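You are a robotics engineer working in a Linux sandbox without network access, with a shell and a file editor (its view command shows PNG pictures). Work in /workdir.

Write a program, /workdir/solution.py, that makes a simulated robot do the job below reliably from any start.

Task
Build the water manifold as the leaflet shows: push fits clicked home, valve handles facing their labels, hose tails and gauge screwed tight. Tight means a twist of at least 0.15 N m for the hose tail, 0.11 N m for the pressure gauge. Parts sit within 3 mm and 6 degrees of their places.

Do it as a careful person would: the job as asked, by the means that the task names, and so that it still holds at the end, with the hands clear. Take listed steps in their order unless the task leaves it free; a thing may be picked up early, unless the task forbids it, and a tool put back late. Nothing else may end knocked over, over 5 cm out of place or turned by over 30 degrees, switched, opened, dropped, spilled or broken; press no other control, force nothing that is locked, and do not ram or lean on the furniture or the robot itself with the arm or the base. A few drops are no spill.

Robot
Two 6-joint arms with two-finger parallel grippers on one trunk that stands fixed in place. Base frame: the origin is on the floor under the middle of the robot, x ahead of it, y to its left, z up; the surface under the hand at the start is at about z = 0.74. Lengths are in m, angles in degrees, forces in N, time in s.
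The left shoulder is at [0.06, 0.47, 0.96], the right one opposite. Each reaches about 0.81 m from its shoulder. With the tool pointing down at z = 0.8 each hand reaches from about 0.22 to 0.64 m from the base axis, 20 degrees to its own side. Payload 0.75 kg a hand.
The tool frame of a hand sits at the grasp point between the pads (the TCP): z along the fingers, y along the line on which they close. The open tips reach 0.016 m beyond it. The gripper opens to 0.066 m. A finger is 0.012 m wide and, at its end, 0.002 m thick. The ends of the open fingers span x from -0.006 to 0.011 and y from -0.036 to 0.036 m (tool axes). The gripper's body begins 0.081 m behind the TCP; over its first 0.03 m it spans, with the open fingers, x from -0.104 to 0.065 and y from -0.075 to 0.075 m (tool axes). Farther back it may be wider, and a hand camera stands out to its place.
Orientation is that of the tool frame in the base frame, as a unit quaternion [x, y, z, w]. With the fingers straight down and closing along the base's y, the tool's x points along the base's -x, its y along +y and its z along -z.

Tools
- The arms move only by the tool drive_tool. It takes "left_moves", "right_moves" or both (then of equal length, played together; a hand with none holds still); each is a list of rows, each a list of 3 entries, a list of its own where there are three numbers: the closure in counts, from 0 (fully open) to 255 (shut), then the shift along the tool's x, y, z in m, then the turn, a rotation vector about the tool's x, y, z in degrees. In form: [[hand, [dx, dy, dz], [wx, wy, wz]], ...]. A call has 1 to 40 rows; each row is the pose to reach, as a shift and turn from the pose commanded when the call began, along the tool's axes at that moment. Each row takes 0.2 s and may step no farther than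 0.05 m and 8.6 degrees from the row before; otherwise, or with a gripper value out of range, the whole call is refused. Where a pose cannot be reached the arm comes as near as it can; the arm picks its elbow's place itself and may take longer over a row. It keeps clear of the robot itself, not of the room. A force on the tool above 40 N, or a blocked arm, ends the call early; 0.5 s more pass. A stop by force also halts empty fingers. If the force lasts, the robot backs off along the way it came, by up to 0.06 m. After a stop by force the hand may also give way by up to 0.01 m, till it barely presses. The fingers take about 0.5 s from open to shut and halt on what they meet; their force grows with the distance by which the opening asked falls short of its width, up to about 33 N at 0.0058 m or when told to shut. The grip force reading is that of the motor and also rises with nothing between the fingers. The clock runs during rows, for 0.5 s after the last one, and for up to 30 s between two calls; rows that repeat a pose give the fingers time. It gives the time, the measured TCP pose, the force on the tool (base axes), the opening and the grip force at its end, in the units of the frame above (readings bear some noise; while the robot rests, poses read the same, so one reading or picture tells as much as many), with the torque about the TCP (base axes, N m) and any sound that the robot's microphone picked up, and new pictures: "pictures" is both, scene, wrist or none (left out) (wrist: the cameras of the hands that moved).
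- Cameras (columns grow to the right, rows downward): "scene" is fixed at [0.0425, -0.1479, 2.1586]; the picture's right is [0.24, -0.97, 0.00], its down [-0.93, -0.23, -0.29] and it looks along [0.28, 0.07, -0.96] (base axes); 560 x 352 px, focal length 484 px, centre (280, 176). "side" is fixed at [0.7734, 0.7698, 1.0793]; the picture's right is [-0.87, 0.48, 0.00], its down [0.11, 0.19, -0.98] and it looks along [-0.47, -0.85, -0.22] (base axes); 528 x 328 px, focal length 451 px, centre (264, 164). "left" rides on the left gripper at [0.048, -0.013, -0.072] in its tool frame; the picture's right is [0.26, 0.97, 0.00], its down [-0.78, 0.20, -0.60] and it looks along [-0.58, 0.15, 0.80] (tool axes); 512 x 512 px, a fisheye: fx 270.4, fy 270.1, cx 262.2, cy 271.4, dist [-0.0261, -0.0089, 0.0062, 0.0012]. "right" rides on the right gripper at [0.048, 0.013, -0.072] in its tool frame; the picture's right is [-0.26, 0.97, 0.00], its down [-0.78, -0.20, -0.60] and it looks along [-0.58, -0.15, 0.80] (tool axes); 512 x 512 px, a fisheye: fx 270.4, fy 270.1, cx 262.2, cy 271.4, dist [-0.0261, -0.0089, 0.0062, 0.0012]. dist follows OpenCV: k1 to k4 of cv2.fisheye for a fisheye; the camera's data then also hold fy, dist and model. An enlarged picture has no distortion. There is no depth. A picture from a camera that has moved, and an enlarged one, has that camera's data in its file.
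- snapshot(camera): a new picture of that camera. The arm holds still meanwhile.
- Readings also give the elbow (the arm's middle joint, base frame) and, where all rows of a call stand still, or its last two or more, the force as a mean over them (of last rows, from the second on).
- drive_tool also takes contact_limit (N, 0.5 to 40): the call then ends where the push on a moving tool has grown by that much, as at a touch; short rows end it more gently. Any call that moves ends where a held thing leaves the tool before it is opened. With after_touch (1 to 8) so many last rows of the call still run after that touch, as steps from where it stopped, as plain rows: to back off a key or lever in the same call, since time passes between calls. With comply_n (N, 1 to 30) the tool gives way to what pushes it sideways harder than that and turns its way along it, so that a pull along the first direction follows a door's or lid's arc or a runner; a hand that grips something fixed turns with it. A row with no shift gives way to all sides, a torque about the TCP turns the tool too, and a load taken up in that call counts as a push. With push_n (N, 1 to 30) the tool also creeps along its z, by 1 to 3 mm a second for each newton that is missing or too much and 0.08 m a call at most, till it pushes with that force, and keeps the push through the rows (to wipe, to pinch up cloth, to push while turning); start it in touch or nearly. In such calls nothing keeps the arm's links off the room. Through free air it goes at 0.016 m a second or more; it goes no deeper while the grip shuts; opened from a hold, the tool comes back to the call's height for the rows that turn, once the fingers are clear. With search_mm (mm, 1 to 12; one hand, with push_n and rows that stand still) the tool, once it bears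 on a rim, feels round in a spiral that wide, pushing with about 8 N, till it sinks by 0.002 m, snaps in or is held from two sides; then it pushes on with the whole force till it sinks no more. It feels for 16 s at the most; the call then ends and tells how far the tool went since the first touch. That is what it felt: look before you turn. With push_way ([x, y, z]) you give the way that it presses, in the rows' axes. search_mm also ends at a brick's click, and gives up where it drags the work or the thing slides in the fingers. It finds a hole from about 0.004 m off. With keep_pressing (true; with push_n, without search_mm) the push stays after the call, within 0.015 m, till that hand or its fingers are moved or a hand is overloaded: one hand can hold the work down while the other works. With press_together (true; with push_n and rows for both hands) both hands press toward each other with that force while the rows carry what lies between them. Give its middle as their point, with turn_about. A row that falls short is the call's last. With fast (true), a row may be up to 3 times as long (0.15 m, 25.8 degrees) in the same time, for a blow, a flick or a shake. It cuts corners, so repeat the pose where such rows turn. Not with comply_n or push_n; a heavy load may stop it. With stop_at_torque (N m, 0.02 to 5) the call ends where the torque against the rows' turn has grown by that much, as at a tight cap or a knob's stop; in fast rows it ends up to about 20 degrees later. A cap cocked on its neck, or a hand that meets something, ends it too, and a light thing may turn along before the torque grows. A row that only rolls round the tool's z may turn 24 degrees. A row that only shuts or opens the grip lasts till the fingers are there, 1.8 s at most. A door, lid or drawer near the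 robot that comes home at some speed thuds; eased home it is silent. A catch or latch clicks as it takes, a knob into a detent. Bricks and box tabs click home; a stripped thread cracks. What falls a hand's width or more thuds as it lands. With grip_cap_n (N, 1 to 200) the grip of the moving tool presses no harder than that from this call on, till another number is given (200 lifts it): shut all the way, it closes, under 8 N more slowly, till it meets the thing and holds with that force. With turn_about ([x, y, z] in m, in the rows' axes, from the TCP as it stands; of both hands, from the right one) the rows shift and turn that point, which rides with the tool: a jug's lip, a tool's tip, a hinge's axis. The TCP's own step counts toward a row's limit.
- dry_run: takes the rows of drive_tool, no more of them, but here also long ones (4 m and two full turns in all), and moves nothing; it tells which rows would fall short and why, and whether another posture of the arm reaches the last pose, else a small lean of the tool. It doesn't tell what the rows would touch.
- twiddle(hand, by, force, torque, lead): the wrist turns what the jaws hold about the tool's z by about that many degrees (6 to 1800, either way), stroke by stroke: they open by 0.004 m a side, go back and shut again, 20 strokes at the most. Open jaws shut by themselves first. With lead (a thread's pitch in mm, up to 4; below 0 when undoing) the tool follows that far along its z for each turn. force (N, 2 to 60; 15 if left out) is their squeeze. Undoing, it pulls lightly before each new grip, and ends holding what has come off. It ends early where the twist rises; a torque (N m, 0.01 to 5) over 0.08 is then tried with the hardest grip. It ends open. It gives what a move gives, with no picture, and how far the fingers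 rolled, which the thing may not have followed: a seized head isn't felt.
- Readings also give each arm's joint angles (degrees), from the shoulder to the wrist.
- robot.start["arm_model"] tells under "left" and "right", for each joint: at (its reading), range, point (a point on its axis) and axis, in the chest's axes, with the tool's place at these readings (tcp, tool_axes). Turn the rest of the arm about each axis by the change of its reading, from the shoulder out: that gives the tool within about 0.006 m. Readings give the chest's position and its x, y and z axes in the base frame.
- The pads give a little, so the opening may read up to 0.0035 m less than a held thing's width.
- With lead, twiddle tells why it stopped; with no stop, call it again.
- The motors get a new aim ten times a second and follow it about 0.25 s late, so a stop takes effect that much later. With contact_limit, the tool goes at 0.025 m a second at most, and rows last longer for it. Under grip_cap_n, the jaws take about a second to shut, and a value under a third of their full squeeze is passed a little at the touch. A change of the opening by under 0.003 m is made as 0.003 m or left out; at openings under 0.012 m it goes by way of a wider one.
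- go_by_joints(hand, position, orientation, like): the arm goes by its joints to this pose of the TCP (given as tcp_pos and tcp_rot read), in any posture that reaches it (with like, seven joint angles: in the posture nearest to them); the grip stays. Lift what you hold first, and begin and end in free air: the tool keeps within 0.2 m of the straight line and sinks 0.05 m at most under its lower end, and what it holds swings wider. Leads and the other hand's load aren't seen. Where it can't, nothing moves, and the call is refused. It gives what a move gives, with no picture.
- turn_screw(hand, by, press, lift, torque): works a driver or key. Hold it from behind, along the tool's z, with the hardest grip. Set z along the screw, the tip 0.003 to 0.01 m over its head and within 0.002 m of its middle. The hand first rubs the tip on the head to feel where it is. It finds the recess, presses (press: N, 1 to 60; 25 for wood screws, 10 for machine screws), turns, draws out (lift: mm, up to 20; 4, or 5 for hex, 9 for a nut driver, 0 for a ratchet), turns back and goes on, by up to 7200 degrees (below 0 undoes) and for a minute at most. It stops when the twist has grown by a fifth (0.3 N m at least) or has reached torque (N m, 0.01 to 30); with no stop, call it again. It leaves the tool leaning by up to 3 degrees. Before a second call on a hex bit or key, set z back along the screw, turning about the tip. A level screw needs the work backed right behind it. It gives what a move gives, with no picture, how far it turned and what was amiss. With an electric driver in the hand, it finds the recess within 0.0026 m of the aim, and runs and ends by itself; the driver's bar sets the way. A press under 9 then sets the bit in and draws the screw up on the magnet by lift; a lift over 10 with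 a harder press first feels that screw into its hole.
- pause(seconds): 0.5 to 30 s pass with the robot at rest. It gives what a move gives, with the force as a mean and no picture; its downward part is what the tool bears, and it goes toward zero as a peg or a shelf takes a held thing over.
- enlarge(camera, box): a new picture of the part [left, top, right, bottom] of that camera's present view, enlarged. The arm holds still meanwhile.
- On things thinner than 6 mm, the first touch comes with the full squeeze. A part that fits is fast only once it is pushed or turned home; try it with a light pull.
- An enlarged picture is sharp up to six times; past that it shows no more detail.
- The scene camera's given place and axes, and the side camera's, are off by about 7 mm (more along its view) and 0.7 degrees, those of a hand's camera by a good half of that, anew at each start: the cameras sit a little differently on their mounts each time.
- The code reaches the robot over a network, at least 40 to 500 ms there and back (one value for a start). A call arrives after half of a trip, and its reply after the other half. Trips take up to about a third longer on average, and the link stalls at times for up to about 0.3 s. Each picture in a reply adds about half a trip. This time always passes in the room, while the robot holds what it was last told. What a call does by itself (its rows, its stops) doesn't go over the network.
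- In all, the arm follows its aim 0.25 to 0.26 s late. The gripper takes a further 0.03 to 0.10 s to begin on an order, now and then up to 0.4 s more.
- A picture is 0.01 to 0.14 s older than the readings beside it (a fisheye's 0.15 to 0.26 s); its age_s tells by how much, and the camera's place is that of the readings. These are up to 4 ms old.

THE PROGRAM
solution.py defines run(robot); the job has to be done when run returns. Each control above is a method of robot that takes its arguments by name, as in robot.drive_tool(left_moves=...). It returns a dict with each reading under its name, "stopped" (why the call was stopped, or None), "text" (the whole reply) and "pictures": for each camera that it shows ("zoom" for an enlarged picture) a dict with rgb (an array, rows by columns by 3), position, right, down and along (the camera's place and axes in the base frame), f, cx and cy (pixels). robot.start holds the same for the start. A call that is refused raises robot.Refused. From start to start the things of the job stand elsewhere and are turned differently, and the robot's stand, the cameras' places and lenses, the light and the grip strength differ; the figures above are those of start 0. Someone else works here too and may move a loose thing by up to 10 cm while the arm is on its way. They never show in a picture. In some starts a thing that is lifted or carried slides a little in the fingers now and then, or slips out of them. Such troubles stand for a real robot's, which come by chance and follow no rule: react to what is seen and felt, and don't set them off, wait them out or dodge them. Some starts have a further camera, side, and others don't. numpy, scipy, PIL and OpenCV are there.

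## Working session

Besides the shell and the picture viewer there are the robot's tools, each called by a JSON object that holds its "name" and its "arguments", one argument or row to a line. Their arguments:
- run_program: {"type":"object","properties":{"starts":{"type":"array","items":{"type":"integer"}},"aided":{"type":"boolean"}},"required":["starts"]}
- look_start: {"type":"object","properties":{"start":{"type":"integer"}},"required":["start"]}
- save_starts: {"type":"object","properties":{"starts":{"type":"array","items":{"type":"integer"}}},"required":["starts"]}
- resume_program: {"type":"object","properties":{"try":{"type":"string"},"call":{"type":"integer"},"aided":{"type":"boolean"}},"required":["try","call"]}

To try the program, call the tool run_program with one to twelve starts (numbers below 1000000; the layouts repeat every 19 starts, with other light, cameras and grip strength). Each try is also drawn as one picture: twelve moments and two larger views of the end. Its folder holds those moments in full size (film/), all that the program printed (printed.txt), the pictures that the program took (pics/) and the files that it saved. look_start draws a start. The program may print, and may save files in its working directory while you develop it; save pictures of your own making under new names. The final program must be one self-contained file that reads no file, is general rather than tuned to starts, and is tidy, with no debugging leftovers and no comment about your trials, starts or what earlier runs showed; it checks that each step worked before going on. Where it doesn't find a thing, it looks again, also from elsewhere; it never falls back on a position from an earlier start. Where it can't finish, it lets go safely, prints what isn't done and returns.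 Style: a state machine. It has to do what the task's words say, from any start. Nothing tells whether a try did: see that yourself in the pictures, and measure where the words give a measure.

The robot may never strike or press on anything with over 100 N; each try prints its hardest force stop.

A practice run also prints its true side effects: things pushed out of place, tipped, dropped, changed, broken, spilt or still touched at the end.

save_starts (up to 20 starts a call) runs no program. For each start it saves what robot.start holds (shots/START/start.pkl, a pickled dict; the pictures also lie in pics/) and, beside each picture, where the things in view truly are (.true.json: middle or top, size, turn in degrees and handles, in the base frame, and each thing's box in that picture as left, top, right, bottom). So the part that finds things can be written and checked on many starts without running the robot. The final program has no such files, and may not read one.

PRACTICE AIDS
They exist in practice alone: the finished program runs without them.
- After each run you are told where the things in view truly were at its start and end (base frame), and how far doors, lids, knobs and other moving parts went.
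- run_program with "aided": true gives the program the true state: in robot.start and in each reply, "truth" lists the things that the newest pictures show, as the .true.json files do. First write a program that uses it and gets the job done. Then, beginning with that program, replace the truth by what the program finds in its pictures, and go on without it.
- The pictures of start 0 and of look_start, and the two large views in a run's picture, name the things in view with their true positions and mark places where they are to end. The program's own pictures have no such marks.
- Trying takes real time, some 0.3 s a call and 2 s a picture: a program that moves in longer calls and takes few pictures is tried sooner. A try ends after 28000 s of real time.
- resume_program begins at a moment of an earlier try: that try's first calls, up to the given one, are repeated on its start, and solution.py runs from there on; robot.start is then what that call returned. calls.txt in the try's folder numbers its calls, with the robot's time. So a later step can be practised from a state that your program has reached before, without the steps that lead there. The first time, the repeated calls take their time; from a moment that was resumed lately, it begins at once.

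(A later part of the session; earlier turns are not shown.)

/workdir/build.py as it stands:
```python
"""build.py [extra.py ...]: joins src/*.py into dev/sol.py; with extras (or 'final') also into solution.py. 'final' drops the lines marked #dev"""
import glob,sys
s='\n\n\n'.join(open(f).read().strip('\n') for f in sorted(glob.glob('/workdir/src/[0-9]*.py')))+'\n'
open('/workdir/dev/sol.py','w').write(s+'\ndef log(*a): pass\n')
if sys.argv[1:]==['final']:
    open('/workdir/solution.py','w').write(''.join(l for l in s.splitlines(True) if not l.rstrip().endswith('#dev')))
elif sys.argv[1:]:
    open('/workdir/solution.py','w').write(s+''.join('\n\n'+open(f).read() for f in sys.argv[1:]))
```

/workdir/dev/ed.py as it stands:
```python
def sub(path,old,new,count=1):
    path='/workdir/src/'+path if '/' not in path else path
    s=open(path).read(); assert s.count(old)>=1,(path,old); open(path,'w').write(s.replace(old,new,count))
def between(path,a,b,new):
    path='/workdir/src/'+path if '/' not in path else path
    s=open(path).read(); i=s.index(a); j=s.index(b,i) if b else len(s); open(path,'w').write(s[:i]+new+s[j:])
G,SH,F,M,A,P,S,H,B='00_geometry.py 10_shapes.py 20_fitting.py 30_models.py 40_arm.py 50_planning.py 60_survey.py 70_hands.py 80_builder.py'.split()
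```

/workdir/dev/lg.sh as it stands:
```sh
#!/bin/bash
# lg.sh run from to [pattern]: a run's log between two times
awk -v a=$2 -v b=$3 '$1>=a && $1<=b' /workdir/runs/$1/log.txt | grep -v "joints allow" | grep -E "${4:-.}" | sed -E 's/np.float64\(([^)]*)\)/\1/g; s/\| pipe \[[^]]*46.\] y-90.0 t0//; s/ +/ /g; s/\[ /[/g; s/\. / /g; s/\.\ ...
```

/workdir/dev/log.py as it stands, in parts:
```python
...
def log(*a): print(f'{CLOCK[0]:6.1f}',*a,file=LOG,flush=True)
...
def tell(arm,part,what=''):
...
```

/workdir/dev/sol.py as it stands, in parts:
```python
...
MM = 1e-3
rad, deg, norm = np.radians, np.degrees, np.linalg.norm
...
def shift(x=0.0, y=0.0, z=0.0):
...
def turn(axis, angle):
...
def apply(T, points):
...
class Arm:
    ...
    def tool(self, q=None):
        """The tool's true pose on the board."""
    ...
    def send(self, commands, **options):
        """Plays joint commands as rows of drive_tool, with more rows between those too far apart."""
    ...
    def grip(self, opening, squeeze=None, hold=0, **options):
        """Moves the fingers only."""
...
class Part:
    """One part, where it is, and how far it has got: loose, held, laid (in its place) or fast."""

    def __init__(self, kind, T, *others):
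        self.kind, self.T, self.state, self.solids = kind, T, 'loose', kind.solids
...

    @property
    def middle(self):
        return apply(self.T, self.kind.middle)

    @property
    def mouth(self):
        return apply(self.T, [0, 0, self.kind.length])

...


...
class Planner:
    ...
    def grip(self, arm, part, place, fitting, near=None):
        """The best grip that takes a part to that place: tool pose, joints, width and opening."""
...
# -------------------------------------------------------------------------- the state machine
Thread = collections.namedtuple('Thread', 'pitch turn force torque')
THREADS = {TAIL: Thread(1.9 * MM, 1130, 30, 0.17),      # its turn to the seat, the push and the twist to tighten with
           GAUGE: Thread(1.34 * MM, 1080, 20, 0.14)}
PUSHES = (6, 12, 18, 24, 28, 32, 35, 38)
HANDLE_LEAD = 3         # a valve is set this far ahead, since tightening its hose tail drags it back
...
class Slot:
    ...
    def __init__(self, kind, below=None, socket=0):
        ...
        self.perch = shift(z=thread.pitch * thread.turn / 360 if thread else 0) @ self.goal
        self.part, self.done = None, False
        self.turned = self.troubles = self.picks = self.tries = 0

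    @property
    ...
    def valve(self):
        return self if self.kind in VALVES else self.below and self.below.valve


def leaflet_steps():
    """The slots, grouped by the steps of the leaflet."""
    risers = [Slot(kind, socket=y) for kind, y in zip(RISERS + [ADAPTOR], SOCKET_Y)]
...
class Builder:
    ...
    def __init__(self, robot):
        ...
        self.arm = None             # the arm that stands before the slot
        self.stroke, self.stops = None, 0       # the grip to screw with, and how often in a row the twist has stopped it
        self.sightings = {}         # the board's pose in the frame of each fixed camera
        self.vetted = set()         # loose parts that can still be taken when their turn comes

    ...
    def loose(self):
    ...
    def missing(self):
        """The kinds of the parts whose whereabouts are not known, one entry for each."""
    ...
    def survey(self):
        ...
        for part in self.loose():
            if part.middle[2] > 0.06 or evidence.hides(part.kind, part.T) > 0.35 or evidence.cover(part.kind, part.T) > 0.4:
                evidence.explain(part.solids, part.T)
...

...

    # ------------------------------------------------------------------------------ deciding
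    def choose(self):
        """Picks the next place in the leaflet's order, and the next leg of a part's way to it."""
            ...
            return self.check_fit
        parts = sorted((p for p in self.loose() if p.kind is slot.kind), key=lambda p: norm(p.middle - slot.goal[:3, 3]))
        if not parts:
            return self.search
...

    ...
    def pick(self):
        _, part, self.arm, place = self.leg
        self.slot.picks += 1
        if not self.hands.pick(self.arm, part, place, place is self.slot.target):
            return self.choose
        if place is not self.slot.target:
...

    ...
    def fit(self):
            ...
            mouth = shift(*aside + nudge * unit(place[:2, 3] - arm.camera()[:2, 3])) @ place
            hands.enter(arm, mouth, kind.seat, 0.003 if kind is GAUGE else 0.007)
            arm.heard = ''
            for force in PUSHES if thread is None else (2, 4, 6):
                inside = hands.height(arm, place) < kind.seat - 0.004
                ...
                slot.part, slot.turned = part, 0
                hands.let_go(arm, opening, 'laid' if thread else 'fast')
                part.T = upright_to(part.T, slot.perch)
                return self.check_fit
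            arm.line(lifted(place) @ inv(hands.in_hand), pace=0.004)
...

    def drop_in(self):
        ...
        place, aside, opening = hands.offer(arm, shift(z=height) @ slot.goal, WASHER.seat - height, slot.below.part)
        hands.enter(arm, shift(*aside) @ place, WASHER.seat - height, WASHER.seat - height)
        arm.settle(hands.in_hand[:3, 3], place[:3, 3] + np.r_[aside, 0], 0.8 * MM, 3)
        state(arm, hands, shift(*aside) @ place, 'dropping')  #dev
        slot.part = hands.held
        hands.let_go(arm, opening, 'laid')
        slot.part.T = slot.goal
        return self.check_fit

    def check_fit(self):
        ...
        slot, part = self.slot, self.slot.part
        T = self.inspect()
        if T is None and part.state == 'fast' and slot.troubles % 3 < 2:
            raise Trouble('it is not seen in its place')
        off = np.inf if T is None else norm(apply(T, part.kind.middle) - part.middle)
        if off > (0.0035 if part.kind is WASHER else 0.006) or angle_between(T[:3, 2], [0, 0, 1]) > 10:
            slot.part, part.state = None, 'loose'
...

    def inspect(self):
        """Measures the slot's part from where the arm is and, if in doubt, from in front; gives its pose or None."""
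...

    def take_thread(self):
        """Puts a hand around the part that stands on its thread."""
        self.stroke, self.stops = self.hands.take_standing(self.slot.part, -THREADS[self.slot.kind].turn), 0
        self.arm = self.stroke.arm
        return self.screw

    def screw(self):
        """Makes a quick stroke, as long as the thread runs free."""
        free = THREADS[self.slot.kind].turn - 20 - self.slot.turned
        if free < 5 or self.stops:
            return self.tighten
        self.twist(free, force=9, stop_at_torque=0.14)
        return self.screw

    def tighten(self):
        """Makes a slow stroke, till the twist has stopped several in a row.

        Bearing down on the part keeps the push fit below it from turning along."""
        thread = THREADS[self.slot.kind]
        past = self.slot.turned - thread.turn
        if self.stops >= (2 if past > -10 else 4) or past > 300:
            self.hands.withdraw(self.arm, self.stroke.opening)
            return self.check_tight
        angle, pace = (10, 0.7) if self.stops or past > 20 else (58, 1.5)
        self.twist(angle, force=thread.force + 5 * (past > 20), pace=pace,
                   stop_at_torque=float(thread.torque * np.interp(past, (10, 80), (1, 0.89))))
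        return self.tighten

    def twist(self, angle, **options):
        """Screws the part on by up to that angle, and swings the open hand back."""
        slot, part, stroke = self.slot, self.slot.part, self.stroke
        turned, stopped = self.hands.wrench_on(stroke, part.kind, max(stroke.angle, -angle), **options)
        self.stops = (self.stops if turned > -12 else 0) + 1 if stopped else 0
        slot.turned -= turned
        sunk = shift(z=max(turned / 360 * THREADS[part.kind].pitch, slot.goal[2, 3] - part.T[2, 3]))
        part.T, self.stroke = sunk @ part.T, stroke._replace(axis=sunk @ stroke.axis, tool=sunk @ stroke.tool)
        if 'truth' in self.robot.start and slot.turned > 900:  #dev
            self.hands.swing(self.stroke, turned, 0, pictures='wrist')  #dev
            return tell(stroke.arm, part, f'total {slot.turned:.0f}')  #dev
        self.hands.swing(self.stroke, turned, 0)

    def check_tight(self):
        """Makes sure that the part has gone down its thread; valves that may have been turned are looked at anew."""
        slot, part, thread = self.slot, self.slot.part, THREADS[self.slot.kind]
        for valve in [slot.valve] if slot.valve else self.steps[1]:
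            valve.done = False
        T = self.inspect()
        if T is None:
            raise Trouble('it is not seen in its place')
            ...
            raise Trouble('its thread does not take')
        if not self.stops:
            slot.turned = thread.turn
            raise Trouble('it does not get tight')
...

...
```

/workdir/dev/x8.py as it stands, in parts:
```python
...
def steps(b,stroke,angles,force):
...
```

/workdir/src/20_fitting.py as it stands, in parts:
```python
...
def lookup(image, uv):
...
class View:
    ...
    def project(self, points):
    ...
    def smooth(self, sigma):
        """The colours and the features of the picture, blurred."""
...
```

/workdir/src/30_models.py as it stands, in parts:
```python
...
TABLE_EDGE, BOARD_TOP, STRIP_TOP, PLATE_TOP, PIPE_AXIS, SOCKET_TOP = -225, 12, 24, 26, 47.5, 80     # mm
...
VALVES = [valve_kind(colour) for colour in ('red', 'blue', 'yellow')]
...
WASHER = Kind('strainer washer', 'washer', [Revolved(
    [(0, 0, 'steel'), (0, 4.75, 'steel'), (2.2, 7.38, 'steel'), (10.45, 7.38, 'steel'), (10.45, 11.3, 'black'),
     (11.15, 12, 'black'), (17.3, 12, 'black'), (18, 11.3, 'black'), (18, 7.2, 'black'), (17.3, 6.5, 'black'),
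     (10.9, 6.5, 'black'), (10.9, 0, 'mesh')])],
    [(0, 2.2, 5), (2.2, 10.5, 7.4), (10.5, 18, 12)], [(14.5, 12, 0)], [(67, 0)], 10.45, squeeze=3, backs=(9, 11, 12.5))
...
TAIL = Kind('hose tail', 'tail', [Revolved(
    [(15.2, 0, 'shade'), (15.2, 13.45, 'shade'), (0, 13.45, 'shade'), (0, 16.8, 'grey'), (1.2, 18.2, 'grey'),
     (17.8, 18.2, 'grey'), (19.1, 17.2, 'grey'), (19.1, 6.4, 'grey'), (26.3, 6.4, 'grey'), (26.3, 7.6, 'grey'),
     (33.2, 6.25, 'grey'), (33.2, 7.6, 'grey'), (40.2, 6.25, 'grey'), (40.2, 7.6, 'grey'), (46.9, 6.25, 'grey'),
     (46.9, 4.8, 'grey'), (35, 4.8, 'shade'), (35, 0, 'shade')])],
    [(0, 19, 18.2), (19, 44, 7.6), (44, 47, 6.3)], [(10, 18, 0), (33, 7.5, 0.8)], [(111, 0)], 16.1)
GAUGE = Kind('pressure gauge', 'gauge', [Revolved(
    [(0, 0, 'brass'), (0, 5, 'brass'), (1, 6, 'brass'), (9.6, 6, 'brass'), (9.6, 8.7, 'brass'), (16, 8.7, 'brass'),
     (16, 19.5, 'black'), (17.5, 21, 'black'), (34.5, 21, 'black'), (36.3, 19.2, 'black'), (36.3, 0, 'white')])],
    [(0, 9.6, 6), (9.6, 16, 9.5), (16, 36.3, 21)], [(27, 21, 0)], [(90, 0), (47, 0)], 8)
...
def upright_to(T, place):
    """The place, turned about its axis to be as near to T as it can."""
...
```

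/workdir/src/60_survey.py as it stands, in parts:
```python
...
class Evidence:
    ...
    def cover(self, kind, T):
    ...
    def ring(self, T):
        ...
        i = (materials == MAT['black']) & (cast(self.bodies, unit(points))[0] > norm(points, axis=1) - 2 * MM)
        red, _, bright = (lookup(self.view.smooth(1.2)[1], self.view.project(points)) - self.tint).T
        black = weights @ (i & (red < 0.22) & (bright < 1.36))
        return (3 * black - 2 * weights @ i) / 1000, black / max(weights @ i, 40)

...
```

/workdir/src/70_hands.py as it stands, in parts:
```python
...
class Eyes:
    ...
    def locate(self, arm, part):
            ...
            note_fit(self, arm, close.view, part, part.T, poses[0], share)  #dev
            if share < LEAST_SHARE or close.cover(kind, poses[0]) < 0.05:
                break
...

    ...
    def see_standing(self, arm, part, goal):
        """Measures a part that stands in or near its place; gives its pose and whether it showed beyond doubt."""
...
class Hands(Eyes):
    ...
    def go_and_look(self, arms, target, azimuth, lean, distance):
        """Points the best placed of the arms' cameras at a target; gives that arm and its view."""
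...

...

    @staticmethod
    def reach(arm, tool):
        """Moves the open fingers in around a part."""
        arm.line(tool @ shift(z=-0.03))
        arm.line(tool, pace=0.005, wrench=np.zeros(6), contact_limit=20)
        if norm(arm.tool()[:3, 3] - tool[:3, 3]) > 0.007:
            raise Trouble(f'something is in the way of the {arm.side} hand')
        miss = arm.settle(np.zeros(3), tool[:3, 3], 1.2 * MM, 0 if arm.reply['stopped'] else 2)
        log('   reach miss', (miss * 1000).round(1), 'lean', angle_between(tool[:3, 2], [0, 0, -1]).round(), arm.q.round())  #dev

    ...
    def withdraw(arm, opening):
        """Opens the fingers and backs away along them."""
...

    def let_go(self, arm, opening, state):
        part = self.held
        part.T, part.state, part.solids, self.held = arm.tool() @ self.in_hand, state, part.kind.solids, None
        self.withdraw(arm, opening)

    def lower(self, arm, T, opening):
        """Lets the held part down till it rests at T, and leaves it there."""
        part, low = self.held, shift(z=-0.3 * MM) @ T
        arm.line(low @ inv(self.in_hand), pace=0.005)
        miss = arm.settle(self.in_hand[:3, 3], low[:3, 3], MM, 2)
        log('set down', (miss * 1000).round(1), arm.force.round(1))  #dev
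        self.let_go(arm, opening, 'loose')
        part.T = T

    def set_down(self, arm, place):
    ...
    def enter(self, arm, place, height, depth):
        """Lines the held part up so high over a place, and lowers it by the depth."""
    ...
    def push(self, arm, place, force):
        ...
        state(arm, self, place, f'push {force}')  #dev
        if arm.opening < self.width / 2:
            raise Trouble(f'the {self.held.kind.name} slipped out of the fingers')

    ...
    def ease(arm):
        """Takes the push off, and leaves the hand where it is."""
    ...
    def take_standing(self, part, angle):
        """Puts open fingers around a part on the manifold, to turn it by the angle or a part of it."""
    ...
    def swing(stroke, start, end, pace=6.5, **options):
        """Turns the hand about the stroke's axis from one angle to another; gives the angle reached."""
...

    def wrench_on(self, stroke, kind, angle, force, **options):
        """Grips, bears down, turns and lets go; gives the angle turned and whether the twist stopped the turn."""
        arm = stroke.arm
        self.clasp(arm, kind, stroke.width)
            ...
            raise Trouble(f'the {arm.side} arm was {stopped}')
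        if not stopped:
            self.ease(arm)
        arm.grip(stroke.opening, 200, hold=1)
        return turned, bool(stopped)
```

```bash
cd /workdir && PYTHONPATH=dev python - <<'E'
from ed import *
sub(S,"""        red, _, bright = (lookup(self.view.smooth(1.2)[1], self.view.project(points)) - self.tint).T
        black = weights @ (i & (red < 0.22) & (bright < 1.36))""","""        red, _, bright = lookup(self.view.smooth(1.2)[1], self.view.project(points)).T
        black = weights @ (i & (red < 0.22 + max(self.tint[0], 0)) & (bright < 1.38))""")
E
python build.py; cd dev; OMP_NUM_THREADS=1 timeout 570 python t53.py 028_start0 028_start13 028_start9 028_start16 028_start3 028_start7 028_start1 028_start4 028_start11 028_start14 | sort | awk '/^POS/ || !/False False/' | cut -c1-120
```

```text
POS start0 439.4 [   2.2    3.     6.3   31.2   14.1 -117.3] True 0.37,0.26,0.89 0.83,0.39,0.99 0.79,0.36,0.98 0.82,0.36
POS start0 510.5 [ 0.5 -1.   0.9 -0.1 -0.4  0. ] True 0.57,0.30,0.98 0.23,0.19,0.84 0.21,0.23,0.86 0.29,0.29,0.94 0.25,0
POS start0 548.9 [-0.8  0.   0.4 -0.7 -1.2  0. ] True 0.87,0.31,0.97 0.18,0.06,0.76 0.28,0.14,0.79 0.26,0.02,0.68 0.22,0
POS start1 583.9 [-0.1 -0.3  1.2 -1.9 -2.1 -1.6] True 0.63,0.36,0.98 0.42,0.31,0.94 0.36,0.18,0.82 0.29,0.11,0.76 0.18,0
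POS start1 616.4 [ -0.6   1.1   1.9  -1.7   1.5 119.8] True 0.68,0.28,0.92 0.63,0.35,0.97 0.18,0.06,0.72 0.14,-0.16,0.46
POS start1 650.1 [ 0.2 -0.8  0.8 -0.2 -0.9  0.1] True 0.79,0.37,0.98 0.23,0.07,0.73 0.24,0.21,0.84 0.25,0.08,0.74 0.19,0
POS start11 490.7 [-0.7  0.3  1.2  2.1 -1.9 -2. ] True 0.86,0.31,0.94 0.22,0.17,0.92 0.17,0.11,0.76 0.19,0.22,0.86 0.36,
POS start11 531.2 [-0.2  0.8  0.6  0.2 -0.6 -0.1] True 0.79,0.38,0.98 0.23,0.18,0.82 0.80,0.36,0.98 0.09,0.09,0.74 0.16,
POS start11 566.1 [-0.3 -0.1  1.3  1.1 -1.1 -0.6] True 0.80,0.36,0.97 0.64,0.27,0.90 0.50,0.29,0.91 0.37,0.18,0.82 0.43,
POS start13 458.9 [  5.9  -1.    8.9 -51.6  -0.4 153.4] True 0.39,0.20,0.86 0.68,0.38,1.00 0.68,0.38,0.99 0.21,0.25,1.00
POS start13 502.6 [-0.9  0.   0.7  0.3 -0.9 -0.2] True 0.84,0.38,0.98 0.37,0.26,0.89 0.28,0.09,0.75 0.55,0.31,0.93 0.19,
POS start13 566.4 [   5.7    2.1    9.7   51.9    8.8 -153.2] True 0.62,0.13,0.83 0.65,0.38,0.99 0.44,0.36,0.97 0.41,0.3
POS start13 672.1 [ 0.  -0.4  0.2  0.9  0.   0. ] True 0.99,0.05,0.84 0.85,0.05,0.85 0.84,0.05,0.90 0.54,0.01,0.72 0.71,
POS start14 521.8 [ 0.7  0.3  1.  -0.8  0.5 -0.2] True 0.80,0.35,0.97 0.29,0.13,0.79 0.18,0.10,0.76 0.53,0.34,0.95 0.16,
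POS start14 552.6 [-0.9 -0.4  0.7 -0.3 -0.8  0. ] True 0.78,0.36,0.98 0.52,0.22,0.85 0.14,0.12,0.87 0.20,0.19,0.83 0.56,
POS start14 594.7 [-0.8  0.6  1.2  0.3 -2.7 -0.1] True 0.66,0.33,0.94 0.23,0.16,0.93 0.54,0.30,0.95 0.43,0.15,0.79 0.16,
POS start16 582.7 [ 0.9  0.1  0.8 -1.9  1.   0.1] True 0.85,0.36,0.97 0.27,0.15,0.81 0.28,0.19,0.84 0.29,0.20,0.84 0.25,
POS start16 612.6 [  0.8  -2.3   5.4 -19.7  20.1 116.3] True 0.30,0.24,0.88 0.77,0.38,0.99 0.63,0.36,0.98 0.78,0.37,0.98
POS start16 653.8 [-0.3  0.1  1.4 -0.3 -1.6 -0.4] True 0.86,0.35,0.97 0.45,0.25,0.90 0.42,0.22,0.87 0.46,0.21,0.85 0.59,
POS start16 685.9 [ 0.8 -0.8  0.9  0.3  0.2 -0.9] True 0.66,0.39,1.00 0.32,0.16,0.80 0.19,0.21,0.85 0.26,0.10,0.75 0.37,
POS start3 511.4 [-0.5  1.   1.2 -0.4 -1.1  0.3] True 0.74,0.35,0.97 0.36,0.17,0.82 0.49,0.30,0.92 0.34,0.21,0.87 0.41,0
POS start3 584.5 [-0.1  0.7  1.8 -1.8 -1.   0.1] True 0.81,0.33,0.94 0.85,0.27,0.90 0.41,0.18,0.83 0.44,0.15,0.80 0.40,0
POS start3 653.8 [   6.     2.3    9.9   55.    13.4 -152.4] True 0.46,0.07,0.78 0.66,0.36,0.97 0.32,0.36,0.97 0.34,0.36
POS start4 524.9 [ 1.1  0.1  0.9 -1.3 -0.8 -0. ] True 0.82,0.35,0.96 0.23,0.13,0.78 0.45,0.23,0.86 0.37,0.27,0.90 0.20,0
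POS start4 560.2 [-0.8 -0.2  1.   1.9 -1.5 -0.5] True 0.85,0.36,0.98 0.45,0.28,0.95 0.83,0.34,0.97 0.27,0.06,0.72 0.70,0
POS start4 594.1 [  -2.8   -0.8    2.4    1.4    0.  -155.4] True 0.90,0.32,0.96 0.93,0.32,0.94 0.27,0.25,0.88 0.15,0.21
POS start7 443.6 [-0.2  1.6  1.2 -1.6  1.4  0.6] True 0.82,0.36,0.98 0.27,0.12,0.77 0.27,0.11,0.77 0.21,0.14,0.85 0.69,0
POS start7 501.1 [-0.  -0.1  0.8  1.  -1.9  2.4] True 0.72,0.31,0.95 0.16,0.04,0.70 0.24,0.13,0.86 0.25,0.19,0.85 0.23,0
POS start7 531.3 [-0.1 -1.1  0.7  0.6 -0.5 -0.2] True 0.86,0.36,0.98 0.21,0.10,0.75 0.20,0.05,0.71 0.42,0.18,0.82 0.21,0
POS start9 481.7 [ 0.2  1.7  2.1 -1.  -0.6  0.3] True 0.83,0.34,0.96 0.77,0.35,0.97 0.30,0.20,0.83 0.25,0.17,0.81 0.29,0
POS start9 547.6 [ 0.3 -0.4  0.8  1.5 -1.5  3.5] True 0.76,0.31,0.96 0.23,0.23,0.87 0.15,0.06,0.79 0.18,0.05,0.71 0.13,0
POS start9 579.8 [   1.8    1.9    5.3   26.1   12.  -117.7] True 0.33,0.28,0.91 0.86,0.37,0.98 0.50,0.33,0.97 0.71,0.35
POS start9 656.7 [-0.5 -0.3  0.9 -1.1 -0.9 -0.3] True 0.69,0.32,0.95 0.27,0.11,0.85 0.21,0.19,0.83 0.20,0.18,0.88 0.23,0
neg start0 229.6 [   1.7    1.1    5.8   34.5   -5.1 -157.8] True 0.57,-0.39,0.17 0.26,0.25,0.98 0.57,0.20,1.00 0.47,0.2
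neg start13 240.8 [ -1.4   4.1   6.6  19.9  24.5 -77.7] False 0.00,-0.20,0.12 0.44,0.14,0.86 0.36,0.16,0.90 0.34,0.15,0.
neg start7 221.7 [ -0.7   3.9   3.3  18.6  12.6 -80. ] False 0.00,-0.29,0.06 0.32,0.11,0.84 0.46,0.07,0.74 0.45,0.09,0.8
```

```bash
cd /workdir; cat dev/t46.py | head -40; bash dev/lg.sh 028_start1 700 1000 "turned|truth total|stroke" 170 | tail -32
```

```text
"""raw twist at the end of 10 degree strokes and of the empty swings back"""
from world import *
import sys,re
for run in sys.argv[1:]:
    d=f'/workdir/runs/{run}/'; L=open(d+'log.txt').read().splitlines(); calls=pickle.load(open(d+'calls.pkl','rb'))
    arms,plan=world(0); out=[]; name=None
    def flush():
        if out: o=np.array(out); print(run[4:],name[-12:],len(o),'fwd',o[:,0].round(2),'back',o[:,1].mean().round(3),o[:,1].std().round(3),'Fxy',o[:,2].mean().round(1),'lean',o[0,3].round())
        out.clear()
    for n,l in enumerate(L):
        if 'CHECKPOINT' in l:
            st=pickle.load(open(d+f'ck{l.split()[2]}.pkl','rb'))
            for a,v in zip(arms,st['arms']): vars(a).update(v)
        if '## take_thread' in l: flush(); name=l.split(None,3)[3].strip(); slot=next(s for s in SLOTS if s.name==name)
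        m=re.search(r'turned (\S+) of -10.0 F(\d+) False',l)
        if m and int(m[2])>9:
            t=float(l.split()[0]); i=[i for i,c in enumerate(calls) if c[0]<=t+0.06][-1]; r=[]
            for c in calls[i],calls[i+3]:
                arm=arms[c[1]=='right']; T=arm.tool(c[3]); r.append(c[5][2]+np.cross(T[:3,3]-slot.goal[:3,3],c[4])[2])
            out.append(r+[norm(calls[i][4][:2]),angle_between(T[:3,2],[0,0,-1])])
    flush()
 820.7 turned -90.5 of -90.0 F9 False tz -0.09 0.11 Fz -0 4 [-0.2 0.8 2 ] [-0.1 0.5 0 ] 0.0341
 826.0 truth total 1084 | washer [13 -43 196] y110 t0 | valve [4 -42 165] y-2 t0 | tail [12 -42 212] y252 t0 mine [12 -42 212]
 829.1 turned -25.6 of -25.5 F9 False tz -0.10 0.03 Fz 0 7 [-0.7 2.8 1.6] [0.1 0.6 -0 ] 0.0339
 832.5 truth total 1110 | washer [11 -42 196] y110 t1 | valve [3 -42 165] y-2 t1 | tail [11 -42 212] y226 t1 mine [12 -42 212]
 842.8 turned -26.1 of -58.0 F30 True tz 0.01 -0.18 Fz 15 0 [-0.1 -0.5 0.6] [-0.5 -0.5 -0 ] 0.0339
 845.6 truth total 1136 | washer [11 -44 196] y104 t2 | valve [3 -42 165] y-7 t2 | tail [10 -44 212] y200 t2 mine [12 -42 212]
 855.3 turned -6.5 of -10.0 F30 False tz -0.23 0.50 Fz 20 15 [-3.2 4.8 1.6] [-0.1 -3 -0 ] 0.0322
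 858.5 truth total 1143 | washer [10 -44 196] y103 t3 | valve [3 -42 166] y-8 t3 | tail [9 -45 212] y199 t3 mine [12 -42 212]
 866.0 turned -7.1 of -58.0 F30 True tz 0.09 -0.09 Fz 22 -5 [-2.7 2.1 1.8] [-0.5 -1.5 -0 ] 0.0339
 868.2 truth total 1150 | washer [10 -43 196] y95 t2 | valve [3 -40 165] y-17 t2 | tail [10 -43 212] y191 t2 mine [12 -42 212]
 878.8 turned -8.1 of -10.0 F30 False tz 0.04 0.24 Fz 22 17 [-1.9 2.4 2.6] [-0 -1.1 -0 ] 0.0338
 882.1 truth total 1158 | washer [11 -44 196] y87 t2 | valve [4 -40 166] y-24 t2 | tail [10 -44 212] y185 t2 mine [12 -42 212]
 892.4 turned -8.5 of -10.0 F35 False tz -0.10 0.23 Fz 23 16 [-1.2 -3.2 -2.3] [-1.1 -1 -0 ] 0.0346
 895.5 truth total 1166 | washer [10 -43 196] y81 t1 | valve [4 -38 166] y-31 t1 | tail [10 -43 212] y179 t1 mine [12 -42 212]
 905.3 turned -7.9 of -10.0 F35 False tz 0.06 0.26 Fz 14 15 [-2 -1.3 -2 ] [-0.8 -1.2 -0 ] 0.0347
 908.4 truth total 1174 | washer [10 -44 196] y74 t2 | valve [5 -38 166] y-38 t2 | tail [10 -44 212] y171 t2 mine [12 -42 212]
 914.6 turned -1.8 of -10.0 F35 True tz -0.04 -0.10 Fz 16 -4 [-1.6 0.8 2.1] [-0.6 -1.5 -0 ] 0.0342
 917.0 truth total 1176 | washer [11 -43 196] y72 t1 | valve [6 -37 165] y-40 t1 | tail [11 -43 212] y169 t1 mine [12 -42 212]
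 926.5 turned -8.3 of -10.0 F35 False tz 0.12 0.27 Fz 14 14 [-2 -0.5 -3.5] [-0.8 -0.9 -0 ] 0.0339
 929.9 truth total 1184 | washer [11 -43 196] y62 t1 | valve [6 -36 166] y-49 t1 | tail [11 -43 212] y159 t1 mine [12 -42 212]
 937.0 turned -3.1 of -10.0 F35 True tz 0.02 -0.10 Fz 15 -2 [-1.7 -0.9 -1.5] [-1 -1.2 -0 ] 0.0341
 939.1 truth total 1187 | washer [11 -44 196] y61 t1 | valve [7 -37 166] y-51 t1 | tail [11 -44 212] y158 t1 mine [12 -42 212]
 949.0 turned -8.3 of -10.0 F35 False tz 0.04 0.25 Fz 15 15 [-1.5 -1.6 -3.3] [-1.1 -1 -0 ] 0.0339
 952.1 truth total 1196 | washer [10 -44 196] y57 t1 | valve [7 -36 166] y-55 t1 | tail [11 -44 212] y154 t1 mine [12 -42 212]
 962.8 turned -8.2 of -10.0 F35 False tz 0.08 0.25 Fz 15 16 [-2 -0.2 -1.4] [-0.7 -1.7 -0 ] 0.0346
 965.9 truth total 1204 | washer [10 -45 196] y49 t3 | valve [8 -36 166] y-63 t3 | tail [10 -45 212] y145 t3 mine [12 -42 212]
 970.8 turned -0.5 of -10.0 F35 True tz -0.15 0.03 Fz 12 1 [-0.5 -0.6 -0.6] [-0.9 -1.2 -0 ] 0.0347
 972.8 truth total 1204 | washer [12 -43 196] y48 t0 | valve [9 -35 165] y-63 t0 | tail [12 -43 212] y145 t0 mine [12 -42 212]
 981.7 turned -8.4 of -10.0 F35 False tz -0.03 0.23 Fz 10 14 [-2 -1 -2.8] [-1 -1 -0] 0.0347
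 985.1 truth total 1213 | washer [10 -44 196] y40 t2 | valve [9 -35 166] y-72 t2 | tail [10 -44 212] y136 t2 mine [12 -42 212]
 993.3 turned -8.6 of -10.0 F35 False tz -0.02 0.27 Fz 15 16 [-1.3 -1.3 -1.5] [-0.7 -1.2 -0 ] 0.0339
 996.7 truth total 1221 | washer [11 -43 196] y31 t1 | valve [11 -34 165] y-81 t1 | tail [11 -43 212] y127 t1 mine [12 -42 212]
```

```bash
cd /workdir && PYTHONPATH=dev python - <<'E'
from ed import *
between(B,"Thread = collections","PUSHES =",'''# A thread's pitch and its turn to the seat; the push, the twist and the stroke that make it tight.
Thread = collections.namedtuple('Thread', 'pitch turn force tight proof')
THREADS = {TAIL: Thread(1.9 * MM, 1130, 27, 0.15, 3.5), GAUGE: Thread(1.34 * MM, 1080, 20, 0.11, 25)}
''')
sub(B,"""        self.part, self.done = None, False
""","""        self.part, self.done = None, False
        self.visited = False        # whether a part has been handled here since the last look
""")
sub(B,"""        return self if self.kind in VALVES else self.below and self.below.valve
""","""        return self if self.kind in VALVES else self.below and self.below.valve

    def holds(self, part):
        return part.kind is self.kind and norm(part.middle - apply(self.goal, self.kind.middle)) < 0.025
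""")
sub(B,"""        self.stroke, self.stops = None, 0       # the grip to screw with, and how often in a row the twist has stopped it
""","""        self.stroke = None          # the grip to screw with
        self.idle = []              # the twist read in each of its empty swings, which is the joints' friction
        self.proofs = []            # the twist that each tightening stroke has put on the part
""")
sub(B,"""        parts = sorted((p for p in self.loose() if p.kind is slot.kind), key=lambda p: norm(p.middle - slot.goal[:3, 3]))
""","""        strays = [part for part in self.loose() if slot.holds(part)]
        if slot.visited and (strays or slot.kind in self.missing()):
            return self.look_in_place
        parts = strays or [part for part in self.loose() if part.kind is slot.kind and not part.is_aloft]
        parts.sort(key=lambda part: norm(part.middle - slot.goal[:3, 3]))
""")
sub(B,"if part.middle[2] > 0.06 or evidence","if part.is_aloft or evidence")
sub(P,"""    @property
    def mouth(self):""","""    @property
    def is_aloft(self):
        \"\"\"Whether it is up on the manifold.\"\"\"
        return self.middle[2] > SOCKET_TOP * MM - 0.005

    @property
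    def mouth(self):""")
sub(B,"""    # ------------------------------------------------------------------------------ deciding
""","""    def look_in_place(self):
        \"\"\"Looks whether a part that was last handled at its place has stayed there.\"\"\"
        slot, part = self.slot, Part(self.slot.kind, self.slot.perch)
        self.plan.parts = [p for p in self.plan.parts if p.state != 'loose' or not slot.holds(p)]
        self.arm, _ = self.hands.go_and_look(self.arms, part.middle, 0, 50, 0.08)
        T, sure = self.hands.see_standing(self.arm, part, slot.goal) if self.arm else (None, False)
        slot.visited = False
        if sure:
            self.plan.parts.append(part)
            if slot.kind is WASHER or slot.kind in THREADS:
                slot.part, part.state = part, 'laid'
                return self.check_fit
            part.T = T
        return self.choose

    # ------------------------------------------------------------------------------ deciding
""")
sub(B,"""        self.slot.picks += 1
""","""        self.slot.picks += 1
        self.slot.visited |= self.slot.holds(part)
""")
sub(B,"""            arm.heard = ''
""","""            arm.heard, slot.visited = '', True
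""")
sub(B,"""        slot.part = hands.held
        hands.let_go(arm, opening, 'laid')
        slot.part.T = slot.goal
""","""        slot.part = hands.held
        hands.let_go(arm, opening, 'laid', slot.goal)
""")
sub(B,"""        hands.enter(arm, shift(*aside) @ place, WASHER.seat - height""","""        slot.visited = True
        hands.enter(arm, shift(*aside) @ place, WASHER.seat - height""")
sub(B,"""            arm.heard, slot.visited = '', True
""","""            arm.heard = ''
""")
sub(B,"""            hands.enter(arm, mouth, kind.seat""","""            slot.visited = True
            hands.enter(arm, mouth, kind.seat""")
sub(B,"""                hands.let_go(arm, opening, 'laid' if thread else 'fast')
                part.T = upright_to(part.T, slot.perch)
""","""                hands.let_go(arm, opening, 'laid' if thread else 'fast', upright_to(arm.tool() @ hands.in_hand, slot.perch))
""")
sub(H,"""    def let_go(self, arm, opening, state):
        part = self.held
        part.T, part.state, part.solids, self.held = arm.tool() @ self.in_hand, state, part.kind.solids, None
""","""    def let_go(self, arm, opening, state, T):
        part = self.held
        part.T, part.state, part.solids, self.held = T, state, part.kind.solids, None
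""")
sub(H,"""        part, low = self.held, shift(z=-0.3 * MM) @ T
""","""        low = shift(z=-0.3 * MM) @ T
""")
sub(H,"""        self.let_go(arm, opening, 'loose')
        part.T = T
""","""        self.let_go(arm, opening, 'loose', T)
""")
sub(H,"or close.cover(kind, poses[0]) < 0.05:","or (close.cover(kind, poses[0]) < 0.05 and not part.is_aloft):")
sub(H,"        if arm.opening < self.width / 2:\n","        if arm.opening < self.width / 2 and 'snap' not in arm.heard:\n")
sub(B,"""        T = self.inspect()
        if T is None and part.state == 'fast'""","""        T, slot.visited = self.inspect(), False
        if T is None and part.state == 'fast'""")
sub(B,"if off > (0.0035 if part.kind is WASHER else 0.006) or","if off > 0.006 or")
between(B,"    def take_thread(self):","    def check_tight(self):",'''    def take_thread(self):
        """Puts a hand around the part that stands on its thread."""
        self.stroke = self.hands.take_standing(self.slot.part, -THREADS[self.slot.kind].turn)
        self.arm, self.idle, self.proofs = self.stroke.arm, [], []
        return self.screw

    def screw(self):
        """Makes a quick stroke, as long as the thread runs free."""
        free = THREADS[self.slot.kind].turn - 20 - self.slot.turned
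        if free < 5 or np.isinf(self.twist(free, force=9, stop_at_torque=0.14)):
            return self.seat
        return self.screw

    def seat(self):
        """Makes a slow stroke, till the part meets its seat.

        Bearing down on the part keeps the push fit below it from turning along."""
        thread = THREADS[self.slot.kind]
        if self.slot.turned > thread.turn + 400 or len(self.proofs) > 30:
            return self.check_tight
        return self.tighten if self.twist(40, force=thread.force, pace=1.2, stop_at_torque=0.1) > 0.11 else self.screw

    def tighten(self):
        """Makes a short stroke and measures its twist, till two have shown that the part is tight."""
        thread = THREADS[self.slot.kind]
        misses = sum(0.07 < twist < thread.tight for twist in self.proofs[-6:])
        angle = thread.proof + misses
        self.proofs.append(self.twist(angle, force=thread.force, pace=angle / 8, stop_at_torque=0.5))
        if self.is_tight() or len(self.proofs) > 30:
            return self.check_tight
        return self.screw if self.proofs[-1] < 0.07 else self.tighten

    def is_tight(self):
        reached = np.greater_equal(self.proofs[-4:], THREADS[self.slot.kind].tight)
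        return reached.sum() >= 2

    def twist(self, angle, **options):
        """Screws the part on by up to that angle and swings the open hand back.

        Gives the twist on the part at the stroke's end, or infinity if its rise stopped the stroke."""
        slot, part, stroke = self.slot, self.slot.part, self.stroke
        turned, reading = self.hands.wrench_on(stroke, part.kind, max(stroke.angle, -angle), **options)
        slot.turned -= turned
        sunk = shift(z=max(turned / 360 * THREADS[part.kind].pitch, slot.goal[2, 3] - part.T[2, 3]))
        part.T, self.stroke = sunk @ part.T, stroke._replace(axis=sunk @ stroke.axis, tool=sunk @ stroke.tool)
        self.hands.swing(self.stroke, turned, 0)
        if turned < -2:
            self.idle.append(self.hands.moment(stroke))
        log(f'  twist {reading + np.median(self.idle or [0]):.3f} idle {self.hands.moment(stroke):.3f} total {slot.turned:.0f}')  #dev
        if 'truth' in self.robot.start and slot.turned > 1050:  #dev
            stroke.arm.send([stroke.arm.command], pictures='wrist')  #dev
            tell(stroke.arm, part, f'total {slot.turned:.0f}')  #dev
        return reading + np.median(self.idle or [-0.07])

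''')
sub(B,"""        for valve in [slot.valve] if slot.valve else self.steps[1]:
            valve.done = False
""","""        for valve in [slot.valve] if slot.valve else self.steps[1]:
            valve.done = False
        self.hands.withdraw(self.arm, self.stroke.opening)
""")
sub(B,"        if not self.stops:\n","        if not self.is_tight():\n")
sub(H,'''    def wrench_on(self, stroke, kind, angle, force, **options):
        """Grips, bears down, turns and lets go; gives the angle turned and whether the twist stopped the turn."""
''','''    @staticmethod
    def moment(stroke):
        """The torque on the hand about the stroke's axis, as it reads with the joints' friction."""
        arm = stroke.arm
        return arm.torque[2] + np.cross(arm.tool()[:3, 3] - stroke.axis[:3, 3], arm.force)[2]

    def wrench_on(self, stroke, kind, angle, force, **options):
        """Grips, bears down, turns and lets go; gives the angle turned and the moment then (infinity at a stop)."""
''')
sub(H,"""        if not stopped:
            self.ease(arm)
        arm.grip(stroke.opening, 200, hold=1)
        return turned, bool(stopped)""","""        moment = np.inf if stopped else self.moment(stroke)
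        if not stopped:
            self.ease(arm)
        arm.grip(stroke.opening, 200, hold=1)
        return turned, moment""")
E
python build.py dev/log.py; grep -h "CHECKPOINT 7 " runs/028_start{0,13}/log.txt; echo /workdir/runs/028_start0/ck7.pkl > dev/RESUME
```

```text
 404.4 CHECKPOINT 7 call 287
 424.9 CHECKPOINT 7 call 290
```

```bash
cd /workdir && ls && wc -l src/* && cat dev/RESUME && ls runs | tail -20
```

```text
build.py
dev
pics
runs
shots
solution.py
src
start0
   113 src/00_geometry.py
   159 src/10_shapes.py
   203 src/20_fitting.py
   243 src/30_models.py
   249 src/40_arm.py
   407 src/50_planning.py
   284 src/60_survey.py
   384 src/70_hands.py
   443 src/80_builder.py
  2485 total
/workdir/runs/028_start0/ck7.pkl
024_start4
024_start5
024_start6
024_start8
025_start0
026_start0
027_start0
028_start0
028_start1
028_start10
028_start11
028_start13
028_start14
028_start16
028_start17
028_start3
028_start4
028_start7
028_start9
029_start9
```

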